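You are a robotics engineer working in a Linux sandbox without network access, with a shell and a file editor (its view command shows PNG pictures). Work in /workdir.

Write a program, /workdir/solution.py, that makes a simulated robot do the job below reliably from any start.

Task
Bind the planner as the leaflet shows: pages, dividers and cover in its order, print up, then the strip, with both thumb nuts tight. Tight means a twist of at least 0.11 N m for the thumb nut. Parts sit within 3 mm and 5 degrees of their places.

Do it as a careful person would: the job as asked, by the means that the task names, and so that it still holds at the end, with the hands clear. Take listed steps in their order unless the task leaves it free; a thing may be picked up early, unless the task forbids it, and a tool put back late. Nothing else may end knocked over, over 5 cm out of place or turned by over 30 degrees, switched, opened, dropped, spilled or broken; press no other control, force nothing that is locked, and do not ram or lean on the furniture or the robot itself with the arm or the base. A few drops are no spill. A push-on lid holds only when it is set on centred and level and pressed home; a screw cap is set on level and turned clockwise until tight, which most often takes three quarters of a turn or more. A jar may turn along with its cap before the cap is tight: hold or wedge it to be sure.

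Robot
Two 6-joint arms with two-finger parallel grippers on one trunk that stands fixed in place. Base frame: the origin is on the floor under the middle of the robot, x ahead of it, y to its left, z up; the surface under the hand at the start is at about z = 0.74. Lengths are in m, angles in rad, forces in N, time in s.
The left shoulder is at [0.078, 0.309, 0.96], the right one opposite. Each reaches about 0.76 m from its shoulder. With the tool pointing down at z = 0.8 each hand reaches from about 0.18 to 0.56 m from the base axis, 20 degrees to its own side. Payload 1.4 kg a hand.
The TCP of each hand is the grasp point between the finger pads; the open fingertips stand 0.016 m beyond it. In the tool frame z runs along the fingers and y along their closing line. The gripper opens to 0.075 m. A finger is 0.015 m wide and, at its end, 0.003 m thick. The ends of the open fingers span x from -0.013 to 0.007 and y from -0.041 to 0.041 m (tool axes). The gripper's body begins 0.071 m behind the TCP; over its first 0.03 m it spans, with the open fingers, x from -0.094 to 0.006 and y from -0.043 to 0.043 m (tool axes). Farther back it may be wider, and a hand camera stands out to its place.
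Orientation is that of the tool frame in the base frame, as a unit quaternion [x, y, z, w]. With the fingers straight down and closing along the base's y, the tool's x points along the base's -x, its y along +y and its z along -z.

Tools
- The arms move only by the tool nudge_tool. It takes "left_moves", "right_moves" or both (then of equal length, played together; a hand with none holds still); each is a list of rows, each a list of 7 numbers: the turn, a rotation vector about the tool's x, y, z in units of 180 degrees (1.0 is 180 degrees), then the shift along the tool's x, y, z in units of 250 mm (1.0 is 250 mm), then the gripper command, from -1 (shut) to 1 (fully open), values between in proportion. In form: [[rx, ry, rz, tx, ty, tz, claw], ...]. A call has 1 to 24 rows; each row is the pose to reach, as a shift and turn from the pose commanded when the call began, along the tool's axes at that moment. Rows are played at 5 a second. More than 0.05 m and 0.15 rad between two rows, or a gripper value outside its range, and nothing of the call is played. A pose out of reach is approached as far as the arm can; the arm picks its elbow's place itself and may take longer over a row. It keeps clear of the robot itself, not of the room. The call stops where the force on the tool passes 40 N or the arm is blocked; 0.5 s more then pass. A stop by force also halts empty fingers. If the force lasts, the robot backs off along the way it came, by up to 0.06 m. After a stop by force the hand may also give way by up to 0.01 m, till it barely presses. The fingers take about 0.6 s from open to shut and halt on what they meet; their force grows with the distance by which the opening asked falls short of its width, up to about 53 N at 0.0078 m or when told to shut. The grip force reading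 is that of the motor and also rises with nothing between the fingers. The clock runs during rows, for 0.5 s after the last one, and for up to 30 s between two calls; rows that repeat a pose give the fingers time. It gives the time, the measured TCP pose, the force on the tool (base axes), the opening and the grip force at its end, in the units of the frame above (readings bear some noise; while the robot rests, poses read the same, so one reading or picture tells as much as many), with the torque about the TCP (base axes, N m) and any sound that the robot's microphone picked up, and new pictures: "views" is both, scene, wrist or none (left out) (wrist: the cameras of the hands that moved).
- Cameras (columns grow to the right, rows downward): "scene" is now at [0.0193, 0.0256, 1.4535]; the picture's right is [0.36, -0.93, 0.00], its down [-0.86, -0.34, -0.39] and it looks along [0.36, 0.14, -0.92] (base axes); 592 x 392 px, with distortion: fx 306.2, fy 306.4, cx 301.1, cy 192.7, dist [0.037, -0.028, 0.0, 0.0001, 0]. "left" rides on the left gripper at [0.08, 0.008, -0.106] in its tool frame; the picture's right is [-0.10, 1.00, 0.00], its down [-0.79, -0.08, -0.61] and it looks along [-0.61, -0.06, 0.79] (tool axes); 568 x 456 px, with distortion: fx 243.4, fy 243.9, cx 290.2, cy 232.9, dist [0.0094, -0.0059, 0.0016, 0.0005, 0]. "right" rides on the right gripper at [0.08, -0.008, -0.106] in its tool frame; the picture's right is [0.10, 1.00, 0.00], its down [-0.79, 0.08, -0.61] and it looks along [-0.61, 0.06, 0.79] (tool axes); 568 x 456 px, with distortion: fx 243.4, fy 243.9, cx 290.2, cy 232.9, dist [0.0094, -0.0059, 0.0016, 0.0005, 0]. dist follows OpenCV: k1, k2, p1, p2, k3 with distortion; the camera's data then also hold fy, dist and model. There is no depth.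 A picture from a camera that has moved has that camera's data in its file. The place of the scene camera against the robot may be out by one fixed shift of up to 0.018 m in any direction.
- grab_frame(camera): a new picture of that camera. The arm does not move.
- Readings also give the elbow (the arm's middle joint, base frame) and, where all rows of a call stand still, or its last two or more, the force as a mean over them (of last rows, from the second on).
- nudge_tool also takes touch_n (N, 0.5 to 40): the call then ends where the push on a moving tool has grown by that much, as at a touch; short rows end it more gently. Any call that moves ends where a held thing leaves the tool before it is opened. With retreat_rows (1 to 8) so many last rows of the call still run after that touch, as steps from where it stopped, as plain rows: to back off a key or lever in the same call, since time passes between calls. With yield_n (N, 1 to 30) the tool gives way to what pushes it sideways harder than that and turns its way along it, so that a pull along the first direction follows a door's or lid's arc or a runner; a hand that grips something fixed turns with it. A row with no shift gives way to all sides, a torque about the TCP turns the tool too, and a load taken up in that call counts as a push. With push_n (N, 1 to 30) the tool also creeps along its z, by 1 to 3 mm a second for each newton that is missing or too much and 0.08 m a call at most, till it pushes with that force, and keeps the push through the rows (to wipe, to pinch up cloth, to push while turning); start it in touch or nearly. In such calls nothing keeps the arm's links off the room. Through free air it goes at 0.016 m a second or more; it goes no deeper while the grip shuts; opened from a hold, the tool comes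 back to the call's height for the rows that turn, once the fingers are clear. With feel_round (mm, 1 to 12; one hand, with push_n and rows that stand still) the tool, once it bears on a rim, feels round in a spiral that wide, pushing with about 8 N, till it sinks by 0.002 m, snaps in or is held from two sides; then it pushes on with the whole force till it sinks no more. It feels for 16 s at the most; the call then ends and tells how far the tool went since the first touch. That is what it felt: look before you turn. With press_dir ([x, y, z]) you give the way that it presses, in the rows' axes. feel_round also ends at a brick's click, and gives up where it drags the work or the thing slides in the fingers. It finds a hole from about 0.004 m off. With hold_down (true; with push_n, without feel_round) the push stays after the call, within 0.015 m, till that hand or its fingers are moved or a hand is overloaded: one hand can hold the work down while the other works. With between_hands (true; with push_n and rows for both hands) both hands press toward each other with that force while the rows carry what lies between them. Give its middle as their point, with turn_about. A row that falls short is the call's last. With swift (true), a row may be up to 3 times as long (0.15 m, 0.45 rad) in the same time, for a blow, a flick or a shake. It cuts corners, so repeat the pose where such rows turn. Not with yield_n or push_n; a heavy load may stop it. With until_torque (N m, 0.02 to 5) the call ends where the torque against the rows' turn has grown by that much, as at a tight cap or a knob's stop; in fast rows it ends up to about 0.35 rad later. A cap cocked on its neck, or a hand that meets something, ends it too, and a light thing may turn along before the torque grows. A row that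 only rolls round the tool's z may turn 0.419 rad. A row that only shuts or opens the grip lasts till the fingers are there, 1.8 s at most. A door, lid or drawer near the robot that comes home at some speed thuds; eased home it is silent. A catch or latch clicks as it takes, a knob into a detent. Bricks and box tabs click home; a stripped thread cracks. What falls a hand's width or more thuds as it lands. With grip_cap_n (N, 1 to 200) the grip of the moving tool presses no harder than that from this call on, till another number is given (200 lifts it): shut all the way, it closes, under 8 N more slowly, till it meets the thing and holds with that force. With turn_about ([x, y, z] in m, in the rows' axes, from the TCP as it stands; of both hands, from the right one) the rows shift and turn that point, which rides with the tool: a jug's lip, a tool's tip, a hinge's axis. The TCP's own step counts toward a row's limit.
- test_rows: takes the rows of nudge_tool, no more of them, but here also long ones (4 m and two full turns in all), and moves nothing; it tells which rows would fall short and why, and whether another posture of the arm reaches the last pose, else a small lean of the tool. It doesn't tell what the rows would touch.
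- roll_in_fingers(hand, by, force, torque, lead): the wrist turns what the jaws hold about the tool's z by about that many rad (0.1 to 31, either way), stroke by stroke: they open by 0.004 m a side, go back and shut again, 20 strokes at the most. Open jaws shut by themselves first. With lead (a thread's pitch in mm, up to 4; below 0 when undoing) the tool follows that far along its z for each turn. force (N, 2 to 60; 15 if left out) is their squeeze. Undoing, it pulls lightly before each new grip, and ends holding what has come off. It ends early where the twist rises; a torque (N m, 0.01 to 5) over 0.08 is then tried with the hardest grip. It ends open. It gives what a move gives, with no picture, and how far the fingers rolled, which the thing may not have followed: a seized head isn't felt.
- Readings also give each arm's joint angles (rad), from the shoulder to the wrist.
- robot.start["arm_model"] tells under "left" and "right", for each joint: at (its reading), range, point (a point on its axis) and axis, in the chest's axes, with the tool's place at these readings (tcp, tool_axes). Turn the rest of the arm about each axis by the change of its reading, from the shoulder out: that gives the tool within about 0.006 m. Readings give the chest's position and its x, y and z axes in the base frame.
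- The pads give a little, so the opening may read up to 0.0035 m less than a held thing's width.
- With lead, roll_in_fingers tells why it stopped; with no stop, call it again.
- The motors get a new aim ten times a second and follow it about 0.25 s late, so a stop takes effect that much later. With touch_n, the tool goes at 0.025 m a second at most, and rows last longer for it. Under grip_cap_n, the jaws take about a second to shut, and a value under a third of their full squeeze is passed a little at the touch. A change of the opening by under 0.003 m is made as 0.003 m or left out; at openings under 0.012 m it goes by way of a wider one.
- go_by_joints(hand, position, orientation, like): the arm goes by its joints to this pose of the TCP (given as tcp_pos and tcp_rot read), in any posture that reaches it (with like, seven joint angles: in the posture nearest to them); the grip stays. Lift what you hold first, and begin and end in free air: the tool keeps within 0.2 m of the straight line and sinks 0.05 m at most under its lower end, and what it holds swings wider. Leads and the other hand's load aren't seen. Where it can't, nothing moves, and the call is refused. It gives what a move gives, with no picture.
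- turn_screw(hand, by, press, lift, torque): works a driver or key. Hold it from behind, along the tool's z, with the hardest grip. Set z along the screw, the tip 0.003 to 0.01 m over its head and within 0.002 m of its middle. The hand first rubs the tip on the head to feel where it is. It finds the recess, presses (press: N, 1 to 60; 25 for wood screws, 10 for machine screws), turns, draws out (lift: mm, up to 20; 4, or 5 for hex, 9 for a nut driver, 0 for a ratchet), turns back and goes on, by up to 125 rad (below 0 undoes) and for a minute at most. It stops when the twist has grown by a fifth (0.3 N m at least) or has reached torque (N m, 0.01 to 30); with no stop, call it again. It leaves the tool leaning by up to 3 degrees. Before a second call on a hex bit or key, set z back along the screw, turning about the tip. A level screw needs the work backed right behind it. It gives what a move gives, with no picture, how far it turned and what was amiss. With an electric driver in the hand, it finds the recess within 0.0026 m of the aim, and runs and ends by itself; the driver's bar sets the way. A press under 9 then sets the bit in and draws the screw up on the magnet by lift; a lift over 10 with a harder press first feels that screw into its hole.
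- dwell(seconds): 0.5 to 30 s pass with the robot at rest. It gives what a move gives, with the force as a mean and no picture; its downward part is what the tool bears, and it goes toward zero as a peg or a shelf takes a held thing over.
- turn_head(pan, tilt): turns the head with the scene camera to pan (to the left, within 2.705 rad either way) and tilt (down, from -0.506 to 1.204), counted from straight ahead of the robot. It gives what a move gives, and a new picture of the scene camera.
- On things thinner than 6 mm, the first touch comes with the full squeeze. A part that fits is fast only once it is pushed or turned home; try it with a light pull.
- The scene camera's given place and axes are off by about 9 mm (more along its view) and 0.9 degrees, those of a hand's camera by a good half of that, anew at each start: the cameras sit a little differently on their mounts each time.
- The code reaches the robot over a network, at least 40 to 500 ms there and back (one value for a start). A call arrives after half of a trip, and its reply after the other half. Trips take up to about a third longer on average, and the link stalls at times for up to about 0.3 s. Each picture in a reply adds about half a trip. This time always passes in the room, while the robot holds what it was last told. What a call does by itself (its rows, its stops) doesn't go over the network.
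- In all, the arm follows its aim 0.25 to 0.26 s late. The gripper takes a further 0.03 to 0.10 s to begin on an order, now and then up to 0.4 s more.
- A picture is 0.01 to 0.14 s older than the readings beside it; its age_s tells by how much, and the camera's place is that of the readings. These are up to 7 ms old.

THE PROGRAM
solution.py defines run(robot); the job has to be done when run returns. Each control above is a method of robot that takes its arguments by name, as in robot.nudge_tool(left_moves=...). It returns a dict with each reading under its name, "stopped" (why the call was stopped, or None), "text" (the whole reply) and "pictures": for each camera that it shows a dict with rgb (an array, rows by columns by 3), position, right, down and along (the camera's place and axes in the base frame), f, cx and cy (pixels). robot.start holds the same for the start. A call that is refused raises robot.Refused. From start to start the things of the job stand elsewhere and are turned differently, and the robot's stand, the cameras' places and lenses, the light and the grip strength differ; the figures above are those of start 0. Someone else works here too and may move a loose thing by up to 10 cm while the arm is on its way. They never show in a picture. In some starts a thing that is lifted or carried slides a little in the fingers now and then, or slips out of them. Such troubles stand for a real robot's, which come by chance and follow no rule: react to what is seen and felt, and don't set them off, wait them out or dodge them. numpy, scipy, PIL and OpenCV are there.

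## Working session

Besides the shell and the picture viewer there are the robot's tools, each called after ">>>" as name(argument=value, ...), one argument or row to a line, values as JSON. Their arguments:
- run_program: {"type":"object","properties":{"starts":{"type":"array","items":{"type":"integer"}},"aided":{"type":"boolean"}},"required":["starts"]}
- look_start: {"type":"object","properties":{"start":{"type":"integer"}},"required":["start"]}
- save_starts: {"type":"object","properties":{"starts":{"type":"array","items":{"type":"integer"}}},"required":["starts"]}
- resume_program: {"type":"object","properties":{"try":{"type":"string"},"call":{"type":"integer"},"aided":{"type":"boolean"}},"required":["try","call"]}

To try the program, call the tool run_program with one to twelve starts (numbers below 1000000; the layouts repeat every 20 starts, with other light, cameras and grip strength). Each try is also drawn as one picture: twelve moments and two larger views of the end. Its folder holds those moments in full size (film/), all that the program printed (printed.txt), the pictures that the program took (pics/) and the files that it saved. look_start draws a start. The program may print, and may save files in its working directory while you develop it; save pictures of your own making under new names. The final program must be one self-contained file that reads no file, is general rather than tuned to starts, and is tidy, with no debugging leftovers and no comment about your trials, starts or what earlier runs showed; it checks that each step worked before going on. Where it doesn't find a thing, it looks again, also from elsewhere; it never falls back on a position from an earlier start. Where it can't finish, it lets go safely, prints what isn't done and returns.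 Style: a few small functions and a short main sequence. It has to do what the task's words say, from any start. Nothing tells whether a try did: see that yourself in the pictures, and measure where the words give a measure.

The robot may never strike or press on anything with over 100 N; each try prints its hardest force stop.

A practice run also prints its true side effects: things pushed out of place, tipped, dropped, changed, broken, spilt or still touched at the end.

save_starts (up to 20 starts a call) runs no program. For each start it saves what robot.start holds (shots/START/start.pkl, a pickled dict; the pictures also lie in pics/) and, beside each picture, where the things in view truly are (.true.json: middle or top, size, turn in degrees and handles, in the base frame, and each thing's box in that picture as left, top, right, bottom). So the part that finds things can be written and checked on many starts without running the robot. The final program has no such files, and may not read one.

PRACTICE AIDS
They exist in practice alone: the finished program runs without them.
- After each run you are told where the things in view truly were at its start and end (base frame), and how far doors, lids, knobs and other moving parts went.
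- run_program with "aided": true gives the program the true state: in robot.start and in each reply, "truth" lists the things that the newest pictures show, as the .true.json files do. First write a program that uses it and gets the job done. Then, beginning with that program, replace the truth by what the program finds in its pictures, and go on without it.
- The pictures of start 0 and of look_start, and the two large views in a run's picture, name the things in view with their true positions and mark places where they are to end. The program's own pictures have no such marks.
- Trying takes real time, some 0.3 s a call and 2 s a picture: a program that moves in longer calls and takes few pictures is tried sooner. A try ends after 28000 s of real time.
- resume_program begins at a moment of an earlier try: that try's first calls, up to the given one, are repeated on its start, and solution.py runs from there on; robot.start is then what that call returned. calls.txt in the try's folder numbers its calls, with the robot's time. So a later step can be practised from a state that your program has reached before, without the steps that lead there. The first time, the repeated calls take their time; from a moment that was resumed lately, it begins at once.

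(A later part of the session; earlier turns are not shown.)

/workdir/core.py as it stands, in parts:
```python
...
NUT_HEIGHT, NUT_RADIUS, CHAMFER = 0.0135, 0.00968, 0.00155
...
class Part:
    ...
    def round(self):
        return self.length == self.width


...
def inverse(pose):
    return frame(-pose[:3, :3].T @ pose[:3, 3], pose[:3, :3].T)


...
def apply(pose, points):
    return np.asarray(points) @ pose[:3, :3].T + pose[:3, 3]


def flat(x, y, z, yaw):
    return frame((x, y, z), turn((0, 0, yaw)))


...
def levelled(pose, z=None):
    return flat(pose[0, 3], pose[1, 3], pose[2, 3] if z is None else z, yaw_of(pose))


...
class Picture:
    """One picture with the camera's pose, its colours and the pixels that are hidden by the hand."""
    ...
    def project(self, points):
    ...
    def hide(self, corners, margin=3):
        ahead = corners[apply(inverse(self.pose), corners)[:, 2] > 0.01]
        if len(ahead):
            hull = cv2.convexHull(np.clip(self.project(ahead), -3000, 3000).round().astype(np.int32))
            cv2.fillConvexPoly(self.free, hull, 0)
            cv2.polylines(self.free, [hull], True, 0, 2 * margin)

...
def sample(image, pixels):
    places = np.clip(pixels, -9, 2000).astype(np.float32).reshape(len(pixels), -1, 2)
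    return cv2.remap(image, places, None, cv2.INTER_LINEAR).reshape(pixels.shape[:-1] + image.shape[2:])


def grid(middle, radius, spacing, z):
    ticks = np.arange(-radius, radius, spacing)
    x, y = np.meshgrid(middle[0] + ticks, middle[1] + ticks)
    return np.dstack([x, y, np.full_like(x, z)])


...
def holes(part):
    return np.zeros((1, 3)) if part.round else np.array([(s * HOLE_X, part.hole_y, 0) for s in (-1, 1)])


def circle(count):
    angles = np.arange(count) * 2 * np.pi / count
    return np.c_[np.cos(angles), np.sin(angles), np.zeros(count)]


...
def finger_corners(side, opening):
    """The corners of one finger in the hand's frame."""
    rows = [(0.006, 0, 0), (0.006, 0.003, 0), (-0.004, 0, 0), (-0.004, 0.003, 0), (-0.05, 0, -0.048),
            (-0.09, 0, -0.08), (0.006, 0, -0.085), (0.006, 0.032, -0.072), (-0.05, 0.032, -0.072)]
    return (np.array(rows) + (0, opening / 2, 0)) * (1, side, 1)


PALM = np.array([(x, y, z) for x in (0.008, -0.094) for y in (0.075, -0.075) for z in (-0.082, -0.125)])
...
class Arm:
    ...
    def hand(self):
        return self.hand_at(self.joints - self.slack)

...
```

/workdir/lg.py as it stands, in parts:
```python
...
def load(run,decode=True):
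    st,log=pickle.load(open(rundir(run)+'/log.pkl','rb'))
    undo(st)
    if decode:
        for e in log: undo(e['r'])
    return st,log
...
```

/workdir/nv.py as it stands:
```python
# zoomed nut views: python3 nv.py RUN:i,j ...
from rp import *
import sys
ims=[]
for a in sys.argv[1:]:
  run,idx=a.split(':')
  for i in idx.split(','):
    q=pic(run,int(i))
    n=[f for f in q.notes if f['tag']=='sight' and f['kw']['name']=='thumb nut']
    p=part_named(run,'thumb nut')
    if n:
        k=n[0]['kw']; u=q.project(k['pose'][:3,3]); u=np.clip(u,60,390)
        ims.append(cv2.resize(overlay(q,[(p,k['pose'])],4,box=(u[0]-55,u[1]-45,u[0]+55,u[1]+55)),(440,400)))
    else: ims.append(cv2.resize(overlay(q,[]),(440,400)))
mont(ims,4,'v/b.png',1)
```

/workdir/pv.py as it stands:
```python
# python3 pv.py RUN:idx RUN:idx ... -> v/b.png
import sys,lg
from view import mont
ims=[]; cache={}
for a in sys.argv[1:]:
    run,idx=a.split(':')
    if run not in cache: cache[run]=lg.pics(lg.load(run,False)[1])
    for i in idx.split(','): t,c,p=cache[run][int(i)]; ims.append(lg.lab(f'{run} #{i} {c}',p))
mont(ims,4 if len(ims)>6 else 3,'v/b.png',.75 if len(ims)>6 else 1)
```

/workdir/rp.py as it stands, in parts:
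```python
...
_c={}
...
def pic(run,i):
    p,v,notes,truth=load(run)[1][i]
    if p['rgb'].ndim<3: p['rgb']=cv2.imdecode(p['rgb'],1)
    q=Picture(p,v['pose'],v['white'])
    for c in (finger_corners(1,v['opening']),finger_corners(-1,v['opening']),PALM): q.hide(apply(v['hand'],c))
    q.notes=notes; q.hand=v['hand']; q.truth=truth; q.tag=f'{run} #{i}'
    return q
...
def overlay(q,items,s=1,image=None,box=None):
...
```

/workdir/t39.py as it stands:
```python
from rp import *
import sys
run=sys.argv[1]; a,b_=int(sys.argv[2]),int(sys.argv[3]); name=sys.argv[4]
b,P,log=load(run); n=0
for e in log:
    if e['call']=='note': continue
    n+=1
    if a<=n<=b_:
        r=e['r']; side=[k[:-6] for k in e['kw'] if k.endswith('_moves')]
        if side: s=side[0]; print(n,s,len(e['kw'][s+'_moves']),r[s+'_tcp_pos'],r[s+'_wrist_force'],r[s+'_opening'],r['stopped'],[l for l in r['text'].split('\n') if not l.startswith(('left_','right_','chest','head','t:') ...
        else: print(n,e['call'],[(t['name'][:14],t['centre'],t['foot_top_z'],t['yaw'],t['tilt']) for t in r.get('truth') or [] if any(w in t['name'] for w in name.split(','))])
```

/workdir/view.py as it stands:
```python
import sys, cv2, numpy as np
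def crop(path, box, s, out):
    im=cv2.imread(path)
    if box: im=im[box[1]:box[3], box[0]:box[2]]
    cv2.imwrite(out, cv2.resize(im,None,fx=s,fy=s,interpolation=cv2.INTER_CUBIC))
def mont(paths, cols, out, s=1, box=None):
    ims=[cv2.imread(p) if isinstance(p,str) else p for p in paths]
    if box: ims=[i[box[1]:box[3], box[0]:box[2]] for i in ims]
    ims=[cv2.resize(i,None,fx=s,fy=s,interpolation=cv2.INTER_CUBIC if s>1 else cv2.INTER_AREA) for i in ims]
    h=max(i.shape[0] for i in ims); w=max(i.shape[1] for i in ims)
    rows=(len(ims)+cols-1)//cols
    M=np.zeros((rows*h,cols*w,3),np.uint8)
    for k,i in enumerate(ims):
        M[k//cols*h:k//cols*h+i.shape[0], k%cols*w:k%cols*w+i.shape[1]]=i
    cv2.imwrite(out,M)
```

View /workdir/v/b.png

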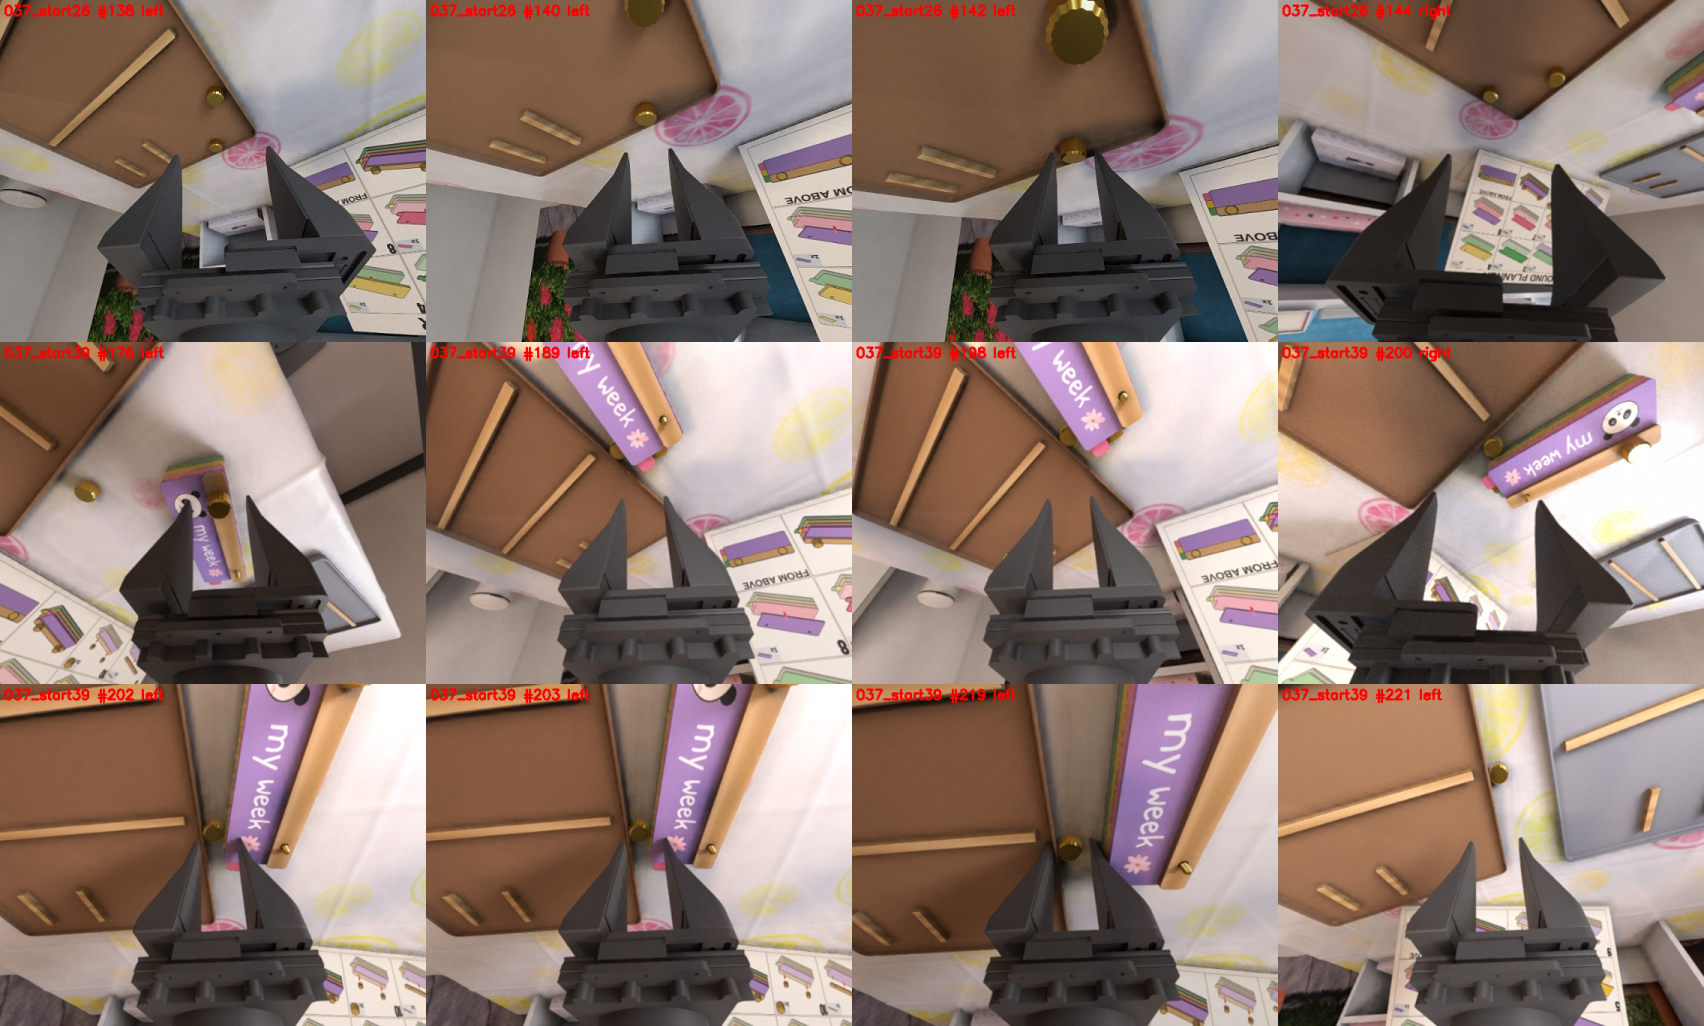

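```bash
cd /workdir && cat > t42.py <<'E'
# strokes: turned, stop, torque, force, true rel yaw and strip yaw
import lg,sys,numpy as np
for run in sys.argv[1:]:
    st,log=lg.load(run,False); rows=[]; last=None; prev=None
    for i,e in enumerate(log):
        if e['call']=='nudge_tool' and e['kw'].get('until_torque'): last=e
        if e.get('tag')=='twist':
            s=[k[:-6] for k in last['kw'] if k.endswith('_moves')][0]; r=last['r']
            T=next((f['r']['truth'] for f in log[i:] if f['r'].get('pictures') and any(t['name']=='binding strip' for t in f['r'].get('truth') or [])),[])
            S=[t for t in T if t['name']=='binding strip']
            h=r[s+'_tcp_pos']; N=sorted([t for t in T if 'nut' in t['name']],key=lambda t:np.hypot(t['centre'][0]-h[0],t['centre'][1]-h[1]))
            if not S or not N: continue
            n=N[0]; rel=(n['yaw']-S[0]['yaw'])%360
            d=((prev[0]-rel+20)%360-20,(prev[1]-S[0]['yaw']+60)%360-60) if prev else (0,0); prev=(rel,S[0]['yaw'])
            if last['kw']['push_n']>20 or abs(d[1])>8: rows.append('%s%.0f a%.1f %s T%.2f F%.0f n%.0f p%.0f z%.0f'%('F' if last['kw']['push_n']>20 else 'r',e['kw']['turned'],e['kw']['angle'],'STOP' if 'torque' in (r['stopped'] or '') else '-',r[s+'_torque'][2],r[s+'_wrist_force'][2],d[0],d[1],n['foot_top_z'][0]*1e3-700))
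    print(run[-2:],' | '.join(rows)); print()
E
python3 t42.py 037_start20 037_start27 037_start29 037_start31 037_start32 037_start36 037_start39
```

```text
20 F5 a1.2 - T0.03 F23 n64 p0 z84 | F7 a1.2 - T0.01 F28 n63 p1 z84 | F8 a1.3 - T0.03 F30 n70 p0 z84 | F9 a1.3 - T0.00 F31 n79 p0 z84 | F11 a1.3 - T0.00 F28 n71 p1 z83 | F12 a1.3 - T0.01 F31 n79 p0 z83 | F13 a1.3 - T0.03 F29 n68 p1 z83 | F14 a1.3 - T0.06 F28 n74 p0 z83 | F16 a1.3 - T0.09 F22 n74 p0 z83 | F17 a1.4 STOP T-0.05 F2 n64 p-1 z83 | F18 a1.3 STOP T-0.03 F2 n57 p-1 z83 | F36 a1.4 - T0.06 F28 n82 p0 z80 | F37 a1.4 STOP T-0.12 F3 n48 p0 z80 | F38 a1.4 STOP T-0.10 F2 n62 p-1 z80 | F39 a1.5 STOP T-0.08 F3 n42 p-1 z80

27 F36 a1.4 - T0.06 F24 n79 p1 z80 | F38 a1.4 - T0.12 F25 n72 p0 z80 | F39 a1.3 - T0.08 F24 n58 p1 z80 | F40 a1.3 - T0.10 F28 n56 p1 z80 | F42 a1.3 - T0.07 F29 n57 p1 z80 | F42 a1.3 STOP T-0.08 F4 n16 p-1 z80 | F43 a1.3 STOP T-0.02 F2 n1 p6 z80 | F36 a1.1 - T0.11 F24 n62 p0 z80 | F37 a1.1 - T0.09 F27 n60 p1 z80 | F38 a1.1 - T0.13 F25 n61 p0 z80 | F39 a1.1 - T0.17 F25 n59 p1 z80 | F40 a1.2 - T0.23 F26 n61 p1 z80 | F42 a1.2 - T0.27 F25 n60 p1 z79 | F42 a1.2 STOP T-0.10 F4 n22 p-3 z79 | F43 a1.1 STOP T-0.15 F4 n-2 p17 z79 | F44 a1.5 STOP T-0.14 F3 n308 p12 z80

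29 F37 a2.0 - T0.13 F26 n108 p0 z80 | F39 a2.0 - T0.17 F26 n112 p1 z80 | F40 a2.0 STOP T-0.12 F6 n56 p0 z80 | F41 a1.9 STOP T-0.14 F7 n32 p10 z80 | F39 a2.0 STOP T-0.12 F5 n60 p0 z80 | F41 a2.0 STOP T0.01 F6 n91 p1 z80 | F43 a2.0 STOP T-0.09 F3 n258 p8 z79

31 r1 a1.0 STOP T0.00 F3 n41 p-34 z85 | r1 a1.0 - T0.03 F12 n57 p-38 z85 | F37 a0.8 - T0.18 F29 n42 p0 z80 | F38 a0.8 - T0.25 F28 n43 p1 z80 | F38 a0.8 - T0.23 F27 n40 p0 z80 | F39 a0.8 - T0.27 F26 n30 p0 z80 | F40 a0.8 STOP T-0.08 F4 n19 p6 z80 | F41 a0.8 - T0.24 F26 n0 p30 z80 | F41 a0.7 STOP T-0.17 F3 n-1 p21 z80 | F42 a0.7 STOP T0.02 F5 n1 p4 z80 | F39 a2.0 - T0.18 F26 n108 p0 z80 | F41 a2.0 - T0.29 F26 n108 p3 z79 | F43 a2.0 STOP T-0.12 F-1 n48 p3 z79 | F43 a2.0 STOP T-0.11 F5 n0 p16 z79 | F43 a1.2 STOP T-0.14 F4 n280 p26 z80

32 F37 a2.0 - T0.14 F27 n113 p0 z80 | F38 a2.0 STOP T-0.11 F1 n73 p-2 z80 | F40 a2.0 - T0.20 F27 n111 p1 z80 | F41 a2.0 STOP T-0.08 F3 n21 p0 z80 | F42 a2.0 STOP T-0.15 F3 n49 p0 z79 | r1 a1.0 - T0.03 F14 n47 p-48 z84 | F37 a2.0 - T0.12 F28 n115 p0 z80 | F39 a2.0 - T0.10 F28 n116 p0 z80 | F41 a2.0 STOP T0.15 F5 n95 p4 z79 | F43 a2.0 - T0.43 F28 n50 p5 z79 | F43 a2.0 STOP T-0.15 F4 n0 p2 z79 | F44 a2.0 STOP T-0.19 F5 n0 p3 z79 | F42 a1.8 STOP T-0.13 F4 n212 p1 z79

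36 F37 a2.0 - T0.12 F28 n116 p0 z80 | F39 a2.0 - T0.13 F27 n101 p0 z80 | F41 a2.0 - T0.11 F31 n99 p1 z80 | F43 a2.0 - T0.41 F25 n59 p9 z79 | F43 a2.0 STOP T-0.15 F3 n-1 p4 z79 | F44 a2.0 STOP T-0.10 F4 n1 p9 z79 | F40 a2.0 - T0.17 F27 n108 p1 z80 | F41 a1.9 STOP T-0.12 F4 n64 p0 z80 | F42 a1.9 STOP T-0.11 F0 n61 p-1 z79 | F44 a2.0 STOP T-0.12 F4 n44 p2 z79

39 F37 a2.0 - T0.13 F27 n109 p0 z80 | F39 a2.0 - T0.13 F29 n110 p0 z80 | F41 a2.0 - T0.19 F28 n103 p1 z80 | F43 a1.9 - T0.38 F27 n48 p35 z80 | F43 a2.0 STOP T-0.14 F5 n0 p16 z80 | F44 a2.0 STOP T-0.02 F5 n-2 p23 z80
```

```bash
cd /workdir && python3 tr.py 037_start20 400 2000 twist twisted state trouble | cut -c1-190 | awk 'NR>0' | sed 's/stopped=stopped in row/ROW/; s/the torque grew by the amount//' | grep -v "^[0-9#]* twisted" | cut -c1-150
```

```text
424#155 state 
468#169 twist angle=1 turned=0.997 sunk=0.503 stopped= || [0.259, 0.142] z785 rel 224 strip 166
474#171 state 
484#173 twist angle=3 turned=2.6 sunk=0.109 ROW 18 (left hand):  || [0.256, 0.142] z784 rel 131 strip 166
495#175 twist angle=3 turned=4.2 sunk=0.148 ROW 17 (left hand):  || [0.256, 0.141] z784 rel 38 strip 167
497#175 state 
506#177 twist angle=1.2 turned=5.4 sunk=4.06 stopped= || [0.257, 0.141] z784 rel 334 strip 167
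517#179 twist angle=1.2 turned=6.6 sunk=2.81 stopped= || [0.258, 0.142] z784 rel 271 strip 166
528#181 twist angle=1.3 turned=7.9 sunk=4.78 stopped= || [0.258, 0.143] z784 rel 201 strip 166
539#183 twist angle=1.3 turned=9.2 sunk=5.03 stopped= || [0.258, 0.144] z784 rel 122 strip 166
550#185 twist angle=1.3 turned=10.5 sunk=5.05 stopped= || [0.26, 0.145] z783 rel 51 strip 165
561#187 twist angle=1.3 turned=11.8 sunk=3.97 stopped= || [0.261, 0.146] z783 rel 332 strip 165
572#189 twist angle=1.3 turned=13.1 sunk=4.14 stopped= || [0.262, 0.147] z783 rel 264 strip 164
583#191 twist angle=1.3 turned=14.4 sunk=3.13 stopped= || [0.262, 0.147] z783 rel 190 strip 164
594#193 twist angle=1.3 turned=15.7 sunk=2.14 stopped= || [0.263, 0.148] z783 rel 116 strip 164
605#195 twist angle=1.4 turned=16.8 sunk=2.71 ROW 12 (left hand):  || [0.262, 0.15] z783 rel 52 strip 165
616#197 twist angle=1.3 turned=17.6 sunk=2 ROW 10 (left hand):  || [0.26, 0.151] z783 rel 355 strip 166
618#197 state 
660#211 twist angle=1 turned=1 sunk=0.828 stopped= || [0.261, 0.15] z782 rel 355 [0.362, 0.125] z785 rel 117 strip 166
666#213 state 
677#215 twist angle=3.4 turned=4.39 sunk=2.09 stopped= || [0.263, 0.148] z783 rel 355 [0.364, 0.122] z784 rel 283 strip 166
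690#217 twist angle=3.4 turned=7.79 sunk=2.25 stopped= || [0.263, 0.147] z783 rel 354 [0.364, 0.121] z784 rel 85 strip 166
703#219 twist angle=3.4 turned=11.2 sunk=2.27 stopped= || [0.264, 0.147] z783 rel 355 [0.365, 0.12] z783 rel 254 strip 165
716#221 twist angle=3.4 turned=14.6 sunk=2.04 stopped= || [0.265, 0.146] z783 rel 354 [0.365, 0.119] z783 rel 56 strip 165
729#223 twist angle=3.4 turned=18 sunk=2.37 stopped= || [0.266, 0.146] z783 rel 355 [0.366, 0.118] z782 rel 223 strip 164
742#225 twist angle=3.4 turned=21.4 sunk=2.1 stopped= || [0.267, 0.145] z783 rel 354 [0.367, 0.116] z782 rel 26 strip 164
755#227 twist angle=3.4 turned=24.8 sunk=2 stopped= || [0.268, 0.145] z783 rel 355 [0.367, 0.115] z782 rel 193 strip 163
768#229 twist angle=3.4 turned=28.2 sunk=1.89 stopped= || [0.269, 0.145] z783 rel 355 [0.368, 0.114] z781 rel 355 strip 163
781#231 twist angle=3.4 turned=31.6 sunk=2.33 stopped= || [0.27, 0.144] z783 rel 354 [0.369, 0.113] z781 rel 160 strip 163
794#233 twist angle=3.4 turned=35 sunk=2.55 stopped= || [0.272, 0.144] z783 rel 355 [0.371, 0.112] z780 rel 325 strip 162
796#233 state 
805#235 twist angle=1.4 turned=36.4 sunk=1.76 stopped= || [0.273, 0.144] z783 rel 355 [0.372, 0.112] z780 rel 243 strip 162
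816#237 twist angle=1.4 turned=37.3 sunk=0.622 ROW 11 (left hand):  || [0.272, 0.145] z783 rel 355 [0.371, 0.113] z780 rel 195 strip 162
827#239 twist angle=1.4 turned=38.3 sunk=0.466 ROW 12 (left hand):  || [0.271, 0.145] z783 rel 354 [0.37, 0.114] z780 rel 133 strip 163
829#239 state 
833#241 state 
844#243 twist angle=3.4 turned=21 sunk=1.95 stopped= || [0.271, 0.144] z782 rel 161 [0.37, 0.113] z780 rel 133 strip 163
857#245 twist angle=3.4 turned=24.4 sunk=1.92 stopped= || [0.272, 0.143] z782 rel 324 [0.371, 0.112] z780 rel 133 strip 163
870#247 twist angle=3.4 turned=27.8 sunk=1.81 stopped= || [0.273, 0.142] z781 rel 131 [0.372, 0.111] z780 rel 133 strip 163
883#249 twist angle=3.4 turned=31.2 sunk=1.66 stopped= || [0.273, 0.141] z781 rel 295 [0.373, 0.11] z780 rel 133 strip 163
896#251 twist angle=3.4 turned=34.6 sunk=1.62 stopped= || [0.274, 0.139] z780 rel 101 [0.373, 0.109] z780 rel 133 strip 163
909#253 twist angle=3.4 turned=38 sunk=1.53 stopped= || [0.274, 0.138] z780 rel 267 [0.374, 0.107] z780 rel 133 strip 163
911#253 state 
920#255 twist angle=1.5 turned=38.9 sunk=1.6 ROW 10 (left hand):  || [0.273, 0.139] z780 rel 225 [0.373, 0.11] z780 rel 133 strip 164
931#257 twist angle=1.5 turned=39.7 sunk=-0.0387 ROW 10 (left hand):  || 
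933#257 state 
```

```bash
cd /workdir && rm -f v/b.png; python3 nv.py 037_start26:140,141,142,143,145,146,149,150,153,156,158,159; python3 t39.py 037_start26 364 372 "thumb" | cut -c1-150
```

```text
364 left 12 [0.5701, 0.0085, 0.8124] [-0.1, -1.2, 0.4] 0.0316 None ["left joints allow a turn about the tool's z of: [2.094, -2.094]"]
365 grab_frame [('thumb nut', [0.582, -0.001, 0.751], [0.744, 0.757], -14.0, 0), ('thumb nut', [0.511, 0.046, 0.751], [0.744, 0.757], 141.0, 0)]
366 left 10 [0.5797, 0.0032, 0.7786] [-4.9, 4.2, 0.4] 0.0316 None ["left joints allow a turn about the tool's z of: [2.094, -2.094]"]
367 grab_frame [('thumb nut', [0.582, -0.001, 0.751], [0.744, 0.757], -14.0, 0), ('thumb nut', [0.511, 0.046, 0.751], [0.744, 0.757], 141.0, 0)]
368 left 12 [0.5864, -0.0008, 0.7652] [-3.9, 1.6, 3.8] 0.0313 None ["left joints allow a turn about the tool's z of: [2.094, -2.094]"]
369 grab_frame [('thumb nut', [0.585, -0.003, 0.751], [0.744, 0.757], -15.0, 0), ('thumb nut', [0.515, 0.045, 0.751], [0.744, 0.757], 140.0, 0)]
370 left 10 [0.5697, 0.0053, 0.7886] [5.0, -2.9, -1.1] 0.0316 None ["left joints allow a turn about the tool's z of: [2.094, -2.094]"]
371 left 12 [0.5689, 0.0049, 0.7652] [1.5, 0.0, 1.3] 0.0316 None ["left joints allow a turn about the tool's z of: [2.094, -2.094]"]
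372 grab_frame [('thumb nut', [0.585, -0.003, 0.751], [0.744, 0.757], -15.0, 0), ('thumb nut', [0.515, 0.045, 0.751], [0.744, 0.757], 140.0, 0)]
```

View /workdir/v/b.png

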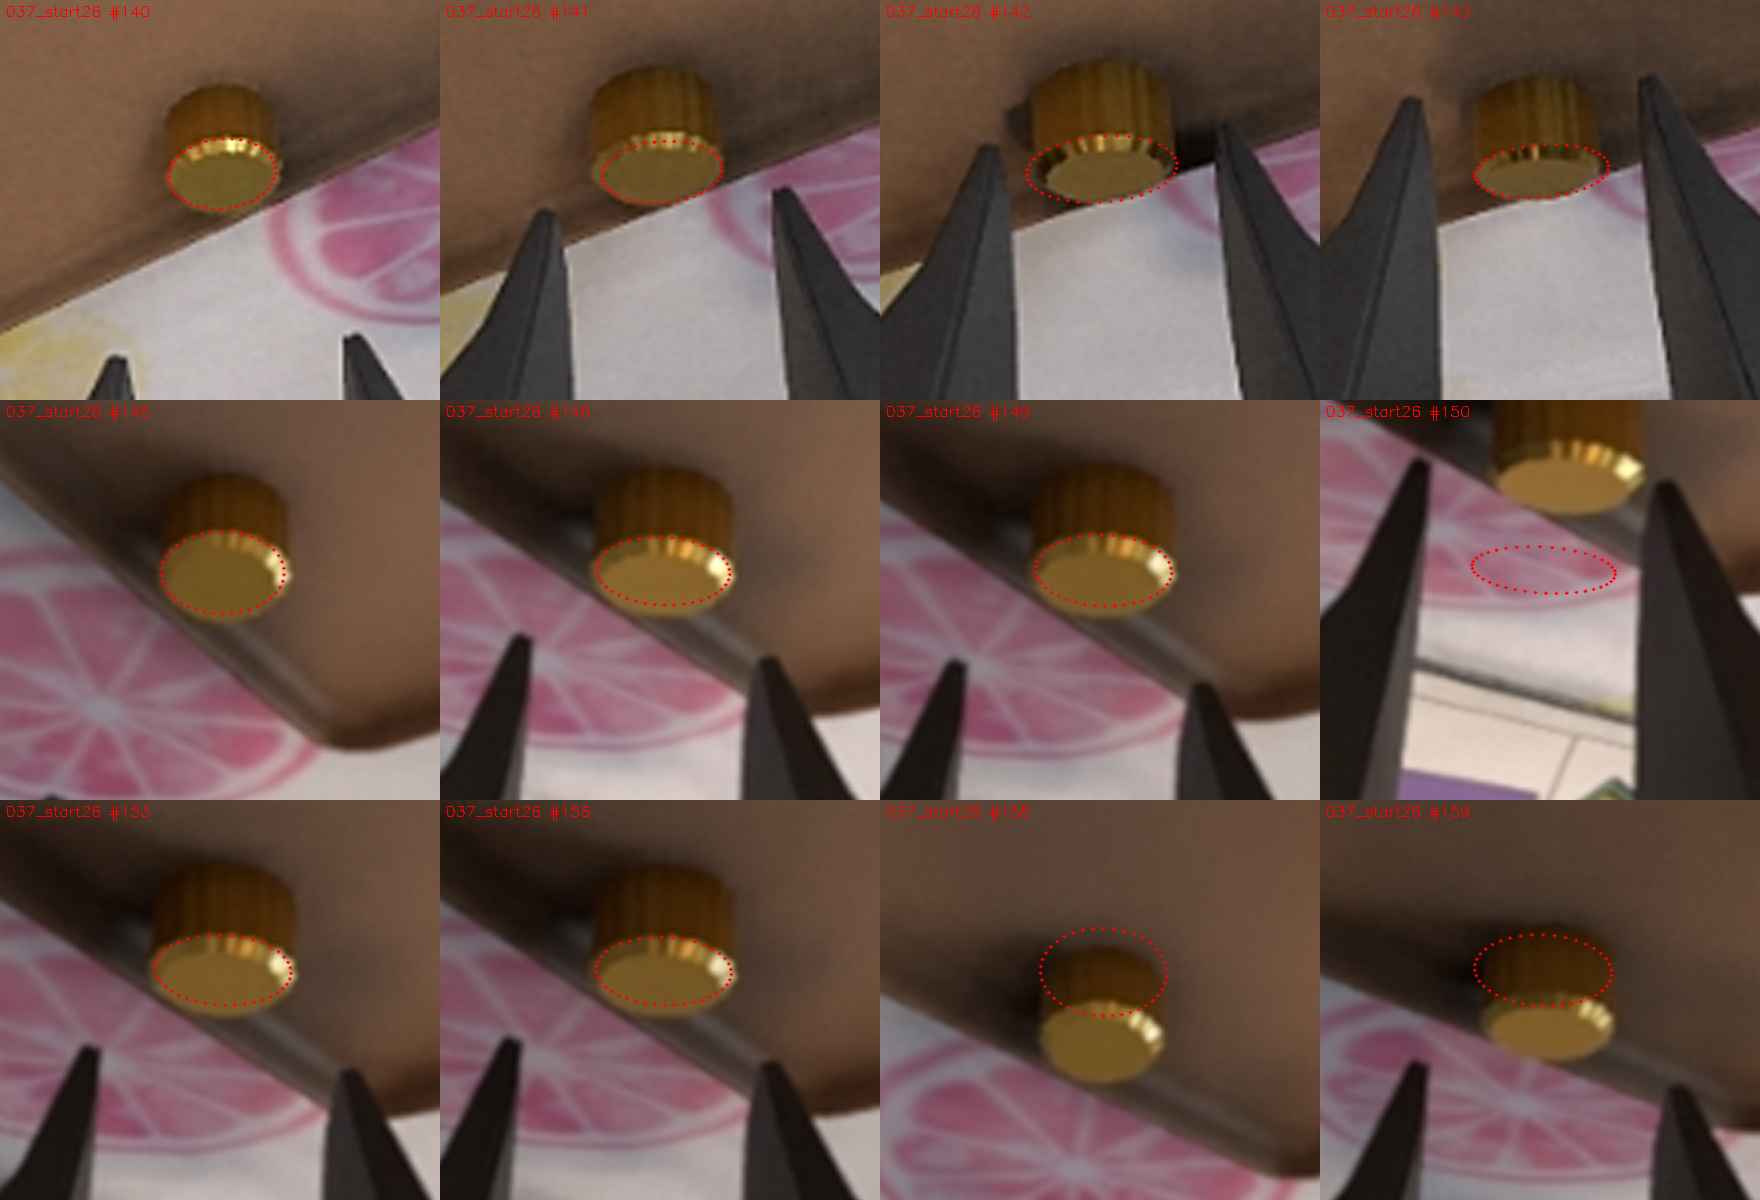

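```bash
cd /workdir && python3 tr.py 037_start23 270 2000 | cut -c1-150 | tail -32; python3 t39.py 037_start23 296 312 "front" | cut -c1-130
```

```text
270#103 load pink divider share=0.913 slip=-0.4 -0.0 0.1 -0.6 -0.3 -0.3
270#103 planner share=0.882 moved=0.1 -0.2 -0.0 -0.0 -0.0 0.1
270#103 misses misses=-0.6 -0.2 0.8 -0.6 -0.3 1.1
272#104 load pink divider share=0.873 slip=0.1 -0.0 -0.1 -0.3 5.3 0.5
272#104 planner share=0.875 moved=0.1 -0.4 -0.0 0.0 -0.0 0.1
272#104 misses misses=0.2 0.4 -7.1 0.2 0.5 -7.2
274#105 load pink divider share=0.9 slip=0.0 -0.0 0.0 2.3 -0.3 -0.3
274#105 planner share=0.875 moved=0.1 -0.1 0.0 0.0 0.0 -0.1
274#105 misses misses=0.6 -0.7 -14.3 0.6 -0.8 -13.9
277#106 seat pink divider share=0.872 miss=1.8 1.2 0.7 13.0 -0.7 6.1
277#106 state 
281#107 inspect front cover left hint=(615 378 14.1 -87d) found=(615 378 15.1 -87d)
284#108 sight front cover share=0.994 pose=(614 377 16.1 -87d) was=(615 378 15.1 -87d)
286#109 sight front cover share=0.948 pose=(613 378 14.3 -87d) was=(614 377 16.1 -87d)
288#110 sight front cover share=0.895 pose=(613 377 14.4 -87d) was=(613 378 14.3 -87d)
288#110 grasp front cover miss=-0.5 -1.0 -6.0 depth=0.006
290#110 gripped front cover opening=0.055
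291 nudge_tool !! stopped in row 4 (left hand): the held thing left the tool; the commanded pose is now the measured one  t: 851.5 left_tcp_pos: [0.61
292#110 trouble lost hold of the front cover
296#111 inspect front cover left hint=(617 378 14.4 -87d) found=(615 377 16.8 -87d)
299#112 sight front cover share=1 pose=(614 376 15.4 -87d) was=(615 377 16.8 -87d)
301#113 sight front cover share=0.971 pose=(613 376 15.7 -87d) was=(614 376 15.4 -87d)
303#114 sight front cover share=0.907 pose=(614 377 15.1 -87d) was=(613 376 15.7 -87d)
303#114 grasp front cover miss=-0.5 -1.8 -6.2 depth=0.006
305#114 gripped front cover opening=0
305#114 trouble lost hold of the front cover
309#115 inspect front cover left hint=(612 377 15.1 -87d) found=(640 376 15.5 -89d)
309#115 state 
296 grab_frame [('planner front ', [0.612, 0.375, 0.753], [0.752, 0.754], -87.0, 0)]
297 left 24 [0.6101, 0.4049, 0.8203] [3.5, 0.0, 0.0] 0.075 None ["left joints allow a turn about the tool's z of: [0.349, 0.0]"]
298 left 1 [0.6101, 0.405, 0.8204] [3.4, 0.5, -0.4] 0.075 None ["left joints allow a turn about the tool's z of: [0.349, 0.0]"]
299 grab_frame [('planner front ', [0.612, 0.375, 0.753], [0.752, 0.754], -87.0, 0)]
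300 left 10 [0.6082, 0.4054, 0.7764] [1.5, 0.7, 1.1] 0.075 None ["left joints allow a turn about the tool's z of: [0.349, -0.175]"
301 grab_frame [('planner front ', [0.612, 0.375, 0.753], [0.752, 0.754], -87.0, 0)]
302 left 10 [0.6072, 0.4055, 0.7655] [1.0, -0.1, 4.2] 0.075 None ["left joints allow a turn about the tool's z of: [0.349, -0.175]
303 grab_frame [('planner front ', [0.612, 0.375, 0.753], [0.752, 0.754], -87.0, 0)]
304 left 1 [0.6082, 0.4055, 0.7703] [3.5, 0.1, 1.0] 0.075 None ["left joints allow a turn about the tool's z of: [0.349, -0.175]"]
305 left 3 [0.6076, 0.4056, 0.7712] [-4.5, -1.1, 0.2] 0.0 None ["left joints allow a turn about the tool's z of: [0.349, -0.175]"]
306 left 3 [0.6078, 0.4048, 0.7715] [0.4, 0.0, 0.9] 0.013 None ["left joints allow a turn about the tool's z of: [0.349, -0.175]"]
307 left 13 [0.6061, 0.404, 0.8258] [-5.4, -0.3, 0.0] 0.013 None ["left joints allow a turn about the tool's z of: [0.349, 0.0]"]
308 left 24 [0.5917, 0.3677, 0.8759] [6.2, 0.7, 0.8] 0.075 None ["left joints allow a turn about the tool's z of: [2.094, -2.094]"
309 grab_frame [('planner front ', [0.638, 0.375, 0.753], [0.752, 0.754], -89.0, 0)]
310 left 16 [0.2734, 0.4799, 0.9697] [2.0, 2.0, 0.6] 0.075 None ["left joints allow a turn about the tool's z of: [2.094, -2.094]"
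```

```bash
cd /workdir && rm -f v/b.png; python3 pv.py 037_start23:107,109,110,111,114,115; cat > t43.py <<'E'
from rp import *
import sys
run='037_start23'
for i in (110,114):
    q=pic(run,i); n=[f for f in q.notes if f['tag']=='sight'][0]['kw']
    L=inverse(n['pose'])@q.hand
    print(L, apply(L,[(0.006,y,0) for y in (-.0375,.0375)]+[(-0.004,y,0) for y in (-.0375,.0375)]))
E
python3 t43.py; python3 t39.py 037_start23 287 292 "front" | cut -c1-130
```

```text
[[-0.99   0.002  0.139 -0.026]
 [ 0.021  0.99   0.142 -0.001]
 [-0.137  0.143 -0.98  -0.005]
 [ 0.     0.     0.     1.   ]] [[-0.032 -0.038 -0.011]
 [-0.031  0.036 -0.001]
 [-0.022 -0.038 -0.01 ]
 [-0.021  0.036  0.001]]
[[-0.99  -0.004  0.138 -0.026]
 [ 0.015  0.991  0.135 -0.002]
 [-0.138  0.136 -0.981 -0.005]
 [ 0.     0.     0.     1.   ]] [[-0.031 -0.039 -0.011]
 [-0.032  0.035 -0.001]
 [-0.021 -0.039 -0.01 ]
 [-0.022  0.035  0.   ]]
287 left 11 [0.6081, 0.4031, 0.7657] [-1.1, 0.6, 4.9] 0.0746 None ["left joints allow a turn about the tool's z of: [0.349, -0.175
288 grab_frame [('planner front ', [0.612, 0.376, 0.753], [0.752, 0.754], -87.0, 0)]
289 left 1 [0.6082, 0.4034, 0.7666] [1.0, 0.6, 1.2] 0.0746 None ["left joints allow a turn about the tool's z of: [0.349, -0.175]"
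290 left 3 [0.6078, 0.4035, 0.7668] [1.1, 0.1, 0.3] 0.055 None ["left joints allow a turn about the tool's z of: [0.349, -0.175]"]
291 left 24 [0.6127, 0.405, 0.8167] [0.4, 0.2, -0.2] 0.0271 stopped in row 4 (left hand): the held thing left the tool; the comman
292 go_by_joints [('planner front ', [0.612, 0.375, 0.753], [0.752, 0.754], -87.0, 0)]
```

View /workdir/v/b.png

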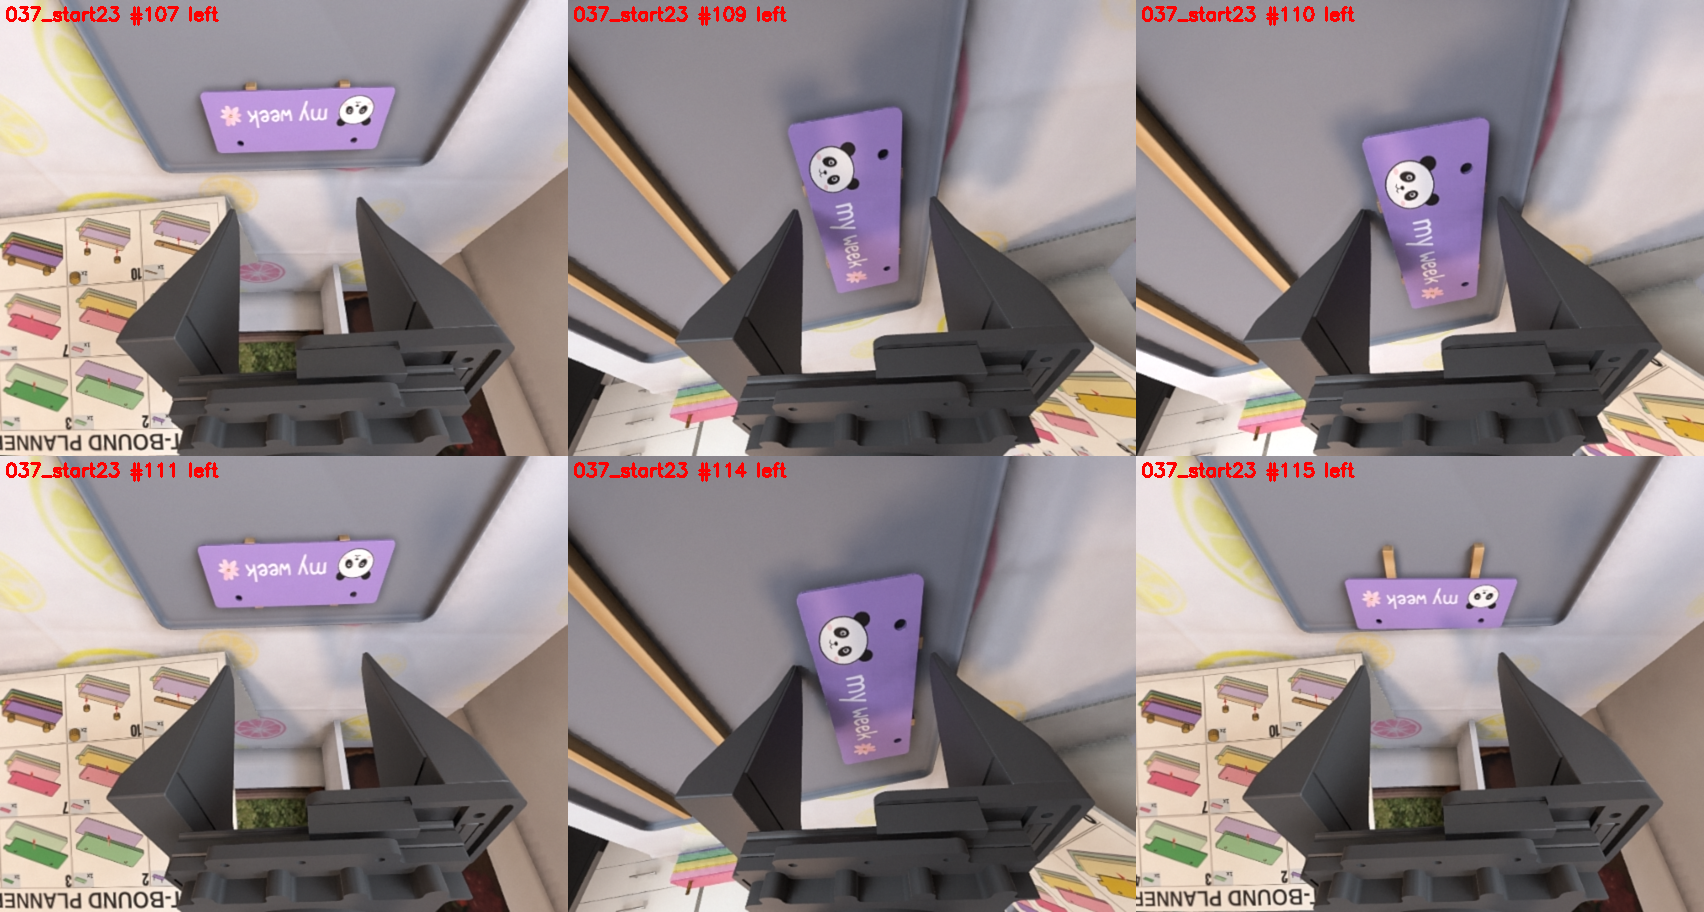

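```bash
cd /workdir
cat > t44.py <<'E'
# cache of pictures for post/nut experiments
from rp import *
import sys,pickle,rp,os
out=[]
for run in sorted(r for r in os.listdir('runs') if r.startswith('037')):
    b,P,log=load(run)
    for i,(p,v,notes,truth) in enumerate(P):
        if any(f['tag'] in('sight','load','inspect') and (f['kw']['name']=='thumb nut' or f['kw']['name']=='strip' and f['tag']=='sight' and f['kw']['pose'][2,3]>.77) or f['tag']=='pull' for f in notes):
            out.append((run,i,p,v,[dict(tag=f['tag'],kw=f['kw']) for f in notes if f['tag']!='state'],truth))
    del rp._c[run]
pickle.dump(out,open('nutpics.pkl','wb')); print(len(out))
E
python3 t44.py; cat > np_.py <<'E'
from rp import *
import pickle
D=pickle.load(open('nutpics.pkl','rb'))
def mk(d):
    run,i,p,v,notes,truth=d
    p=dict(p); 
    if p['rgb'].ndim<3: p['rgb']=cv2.imdecode(p['rgb'],1)
    q=Picture(p,v['pose'],v['white'])
    for c in (finger_corners(1,v['opening']),finger_corners(-1,v['opening']),PALM): q.hide(apply(v['hand'],c))
    q.notes=notes; q.hand=v['hand']; q.truth=truth; q.tag=f'{run[-2:]} #{i}'
    return q
def get(d,tag,name=None):
    return next((f['kw'] for f in d[4] if f['tag']==tag and (name is None or f['kw']['name']==name)),None)
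NUT=Part("thumb nut", "brass", NUT_HEIGHT, 0.02, 0.02, NUT_RADIUS, 0.0)
STRIP=Part("strip", "wood", 0.005, width=0.018, hole_y=0.0,on_posts=True)
E
cat > t45.py <<'E'
from np_ import *
def find_post(picture, strip, near, R=0.0025, sh=0.0055, d=0.0006):
    """Where the post stands in the strip's hole, from the outline of its tip."""
    camera = apply(inverse(strip.pose), picture.pose[:3, 3])
    away = flat(*near, 0, np.arctan2(*(near - camera[:2])[::-1]))
    ring = circle(20); ring = ring[ring[:, 0] > -0.01]
    sides = [((0, s, 0), z) for s in (1, -1) for z in (0.0015,0.0025, 0.0035, 0.0045)]
    normals = np.vstack([ring, [n for n, _ in sides]])
    heights = np.r_[[sh] * len(ring), [z for _, z in sides]]
    shifts = grid((0, 0), 0.003, 0.0002, 0).reshape(-1, 1, 3)
    log = np.log(picture.rgb + 8)
    def at(radius): return sample(log, picture.project(apply(strip.pose, apply(away, radius * normals + np.outer(heights, (0, 0, 1))) + shifts)))
    wood = np.median(at(0.006)[len(shifts)//2+15],0)
    def odd(c):
        c = c - wood
        return np.minimum(1, np.hypot(3*c.mean(-1), 8*(c[...,2]-c[...,1])))
    score = (odd(at(R - d)) - odd(at(R + d))).mean(1)
    k = score.argmax()
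    return shifts[k, 0, :2], score[k], apply(strip.pose, apply(away, R * normals + np.outer(heights, (0, 0, 1))) + shifts[k])
if __name__=='__main__':
  ims=[]
  for d in D:
    s=get(d,'sight','strip')
    if s and s['share']>.55 and d[3]['hand'][2,3]<.80:
        q=mk(d); STRIP.pose=levelled(s['pose'])
        posts=apply(STRIP.pose,holes(STRIP)); j=np.argmin(np.linalg.norm(posts[:,:2]-q.hand[:2,3],axis=1))
        off,sc,pts=find_post(q,STRIP,holes(STRIP)[j,:2])
        view=apply(inverse(STRIP.pose),q.pose[:3,3])[:2]-holes(STRIP)[j,:2]
        print(q.tag,j,'off',off*1e3,'%.2f'%sc,'z %.1f'%(STRIP.pose[2,3]*1e3-740),'toward cam %.1f'%(off@view/np.linalg.norm(view)*1e3))
        u=q.project(posts[j]+(0,0,.003)).round(); im=overlay(q,[],10,box=(u[0]-15,u[1]-15,u[0]+15,u[1]+15))
        for w in q.project(pts): cv2.circle(im,tuple(np.int32((w+.5-u+15)*10)),1,(255,0,0),-1)
        ims.append(im)
  mont(ims,6,'v/b.png',1)
E
rm -f v/b.png; python3 t45.py
```

```text
892
20 #162 0 off [1.2 0. ] 0.42 z 40.1 toward cam -1.2
20 #204 1 off [-1.8  0. ] 0.32 z 40.6 toward cam 1.8
21 #142 0 off [-0.6  2.8] 0.38 z 40.3 toward cam 2.9
21 #171 0 off [1.6 0.2] 0.36 z 40.4 toward cam 0.0
21 #198 0 off [1.4 0.4] 0.40 z 40.2 toward cam 0.2
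21 #226 0 off [1.6 0. ] 0.38 z 40.5 toward cam -0.2
21 #290 0 off [2. 1.] 0.07 z 46.6 toward cam 1.5
27 #154 0 off [2.8 0.6] 0.40 z 43.1 toward cam -2.6
27 #223 1 off [1.6 1. ] 0.40 z 39.5 toward cam -1.5
29 #153 0 off [ 0.6 -0.6] 0.36 z 39.4 toward cam -0.6
29 #207 1 off [ 0.8 -0.2] 0.40 z 38.8 toward cam -0.4
31 #140 0 off [ 1.2 -0.4] 0.53 z 41.4 toward cam -1.2
31 #221 1 off [1.4 0. ] 0.36 z 40.7 toward cam -0.8
32 #139 0 off [1.2 0.2] 0.37 z 38.7 toward cam 0.5
32 #185 1 off [ 1.8 -0.8] 0.26 z 39.7 toward cam -0.7
36 #201 0 off [-0.2 -0.8] 0.43 z 40.1 toward cam -0.8
36 #249 1 off [0.8 0.6] 0.37 z 40.1 toward cam 0.2
39 #142 0 off [ 1.  -0.2] 0.37 z 38.7 toward cam -0.2
```

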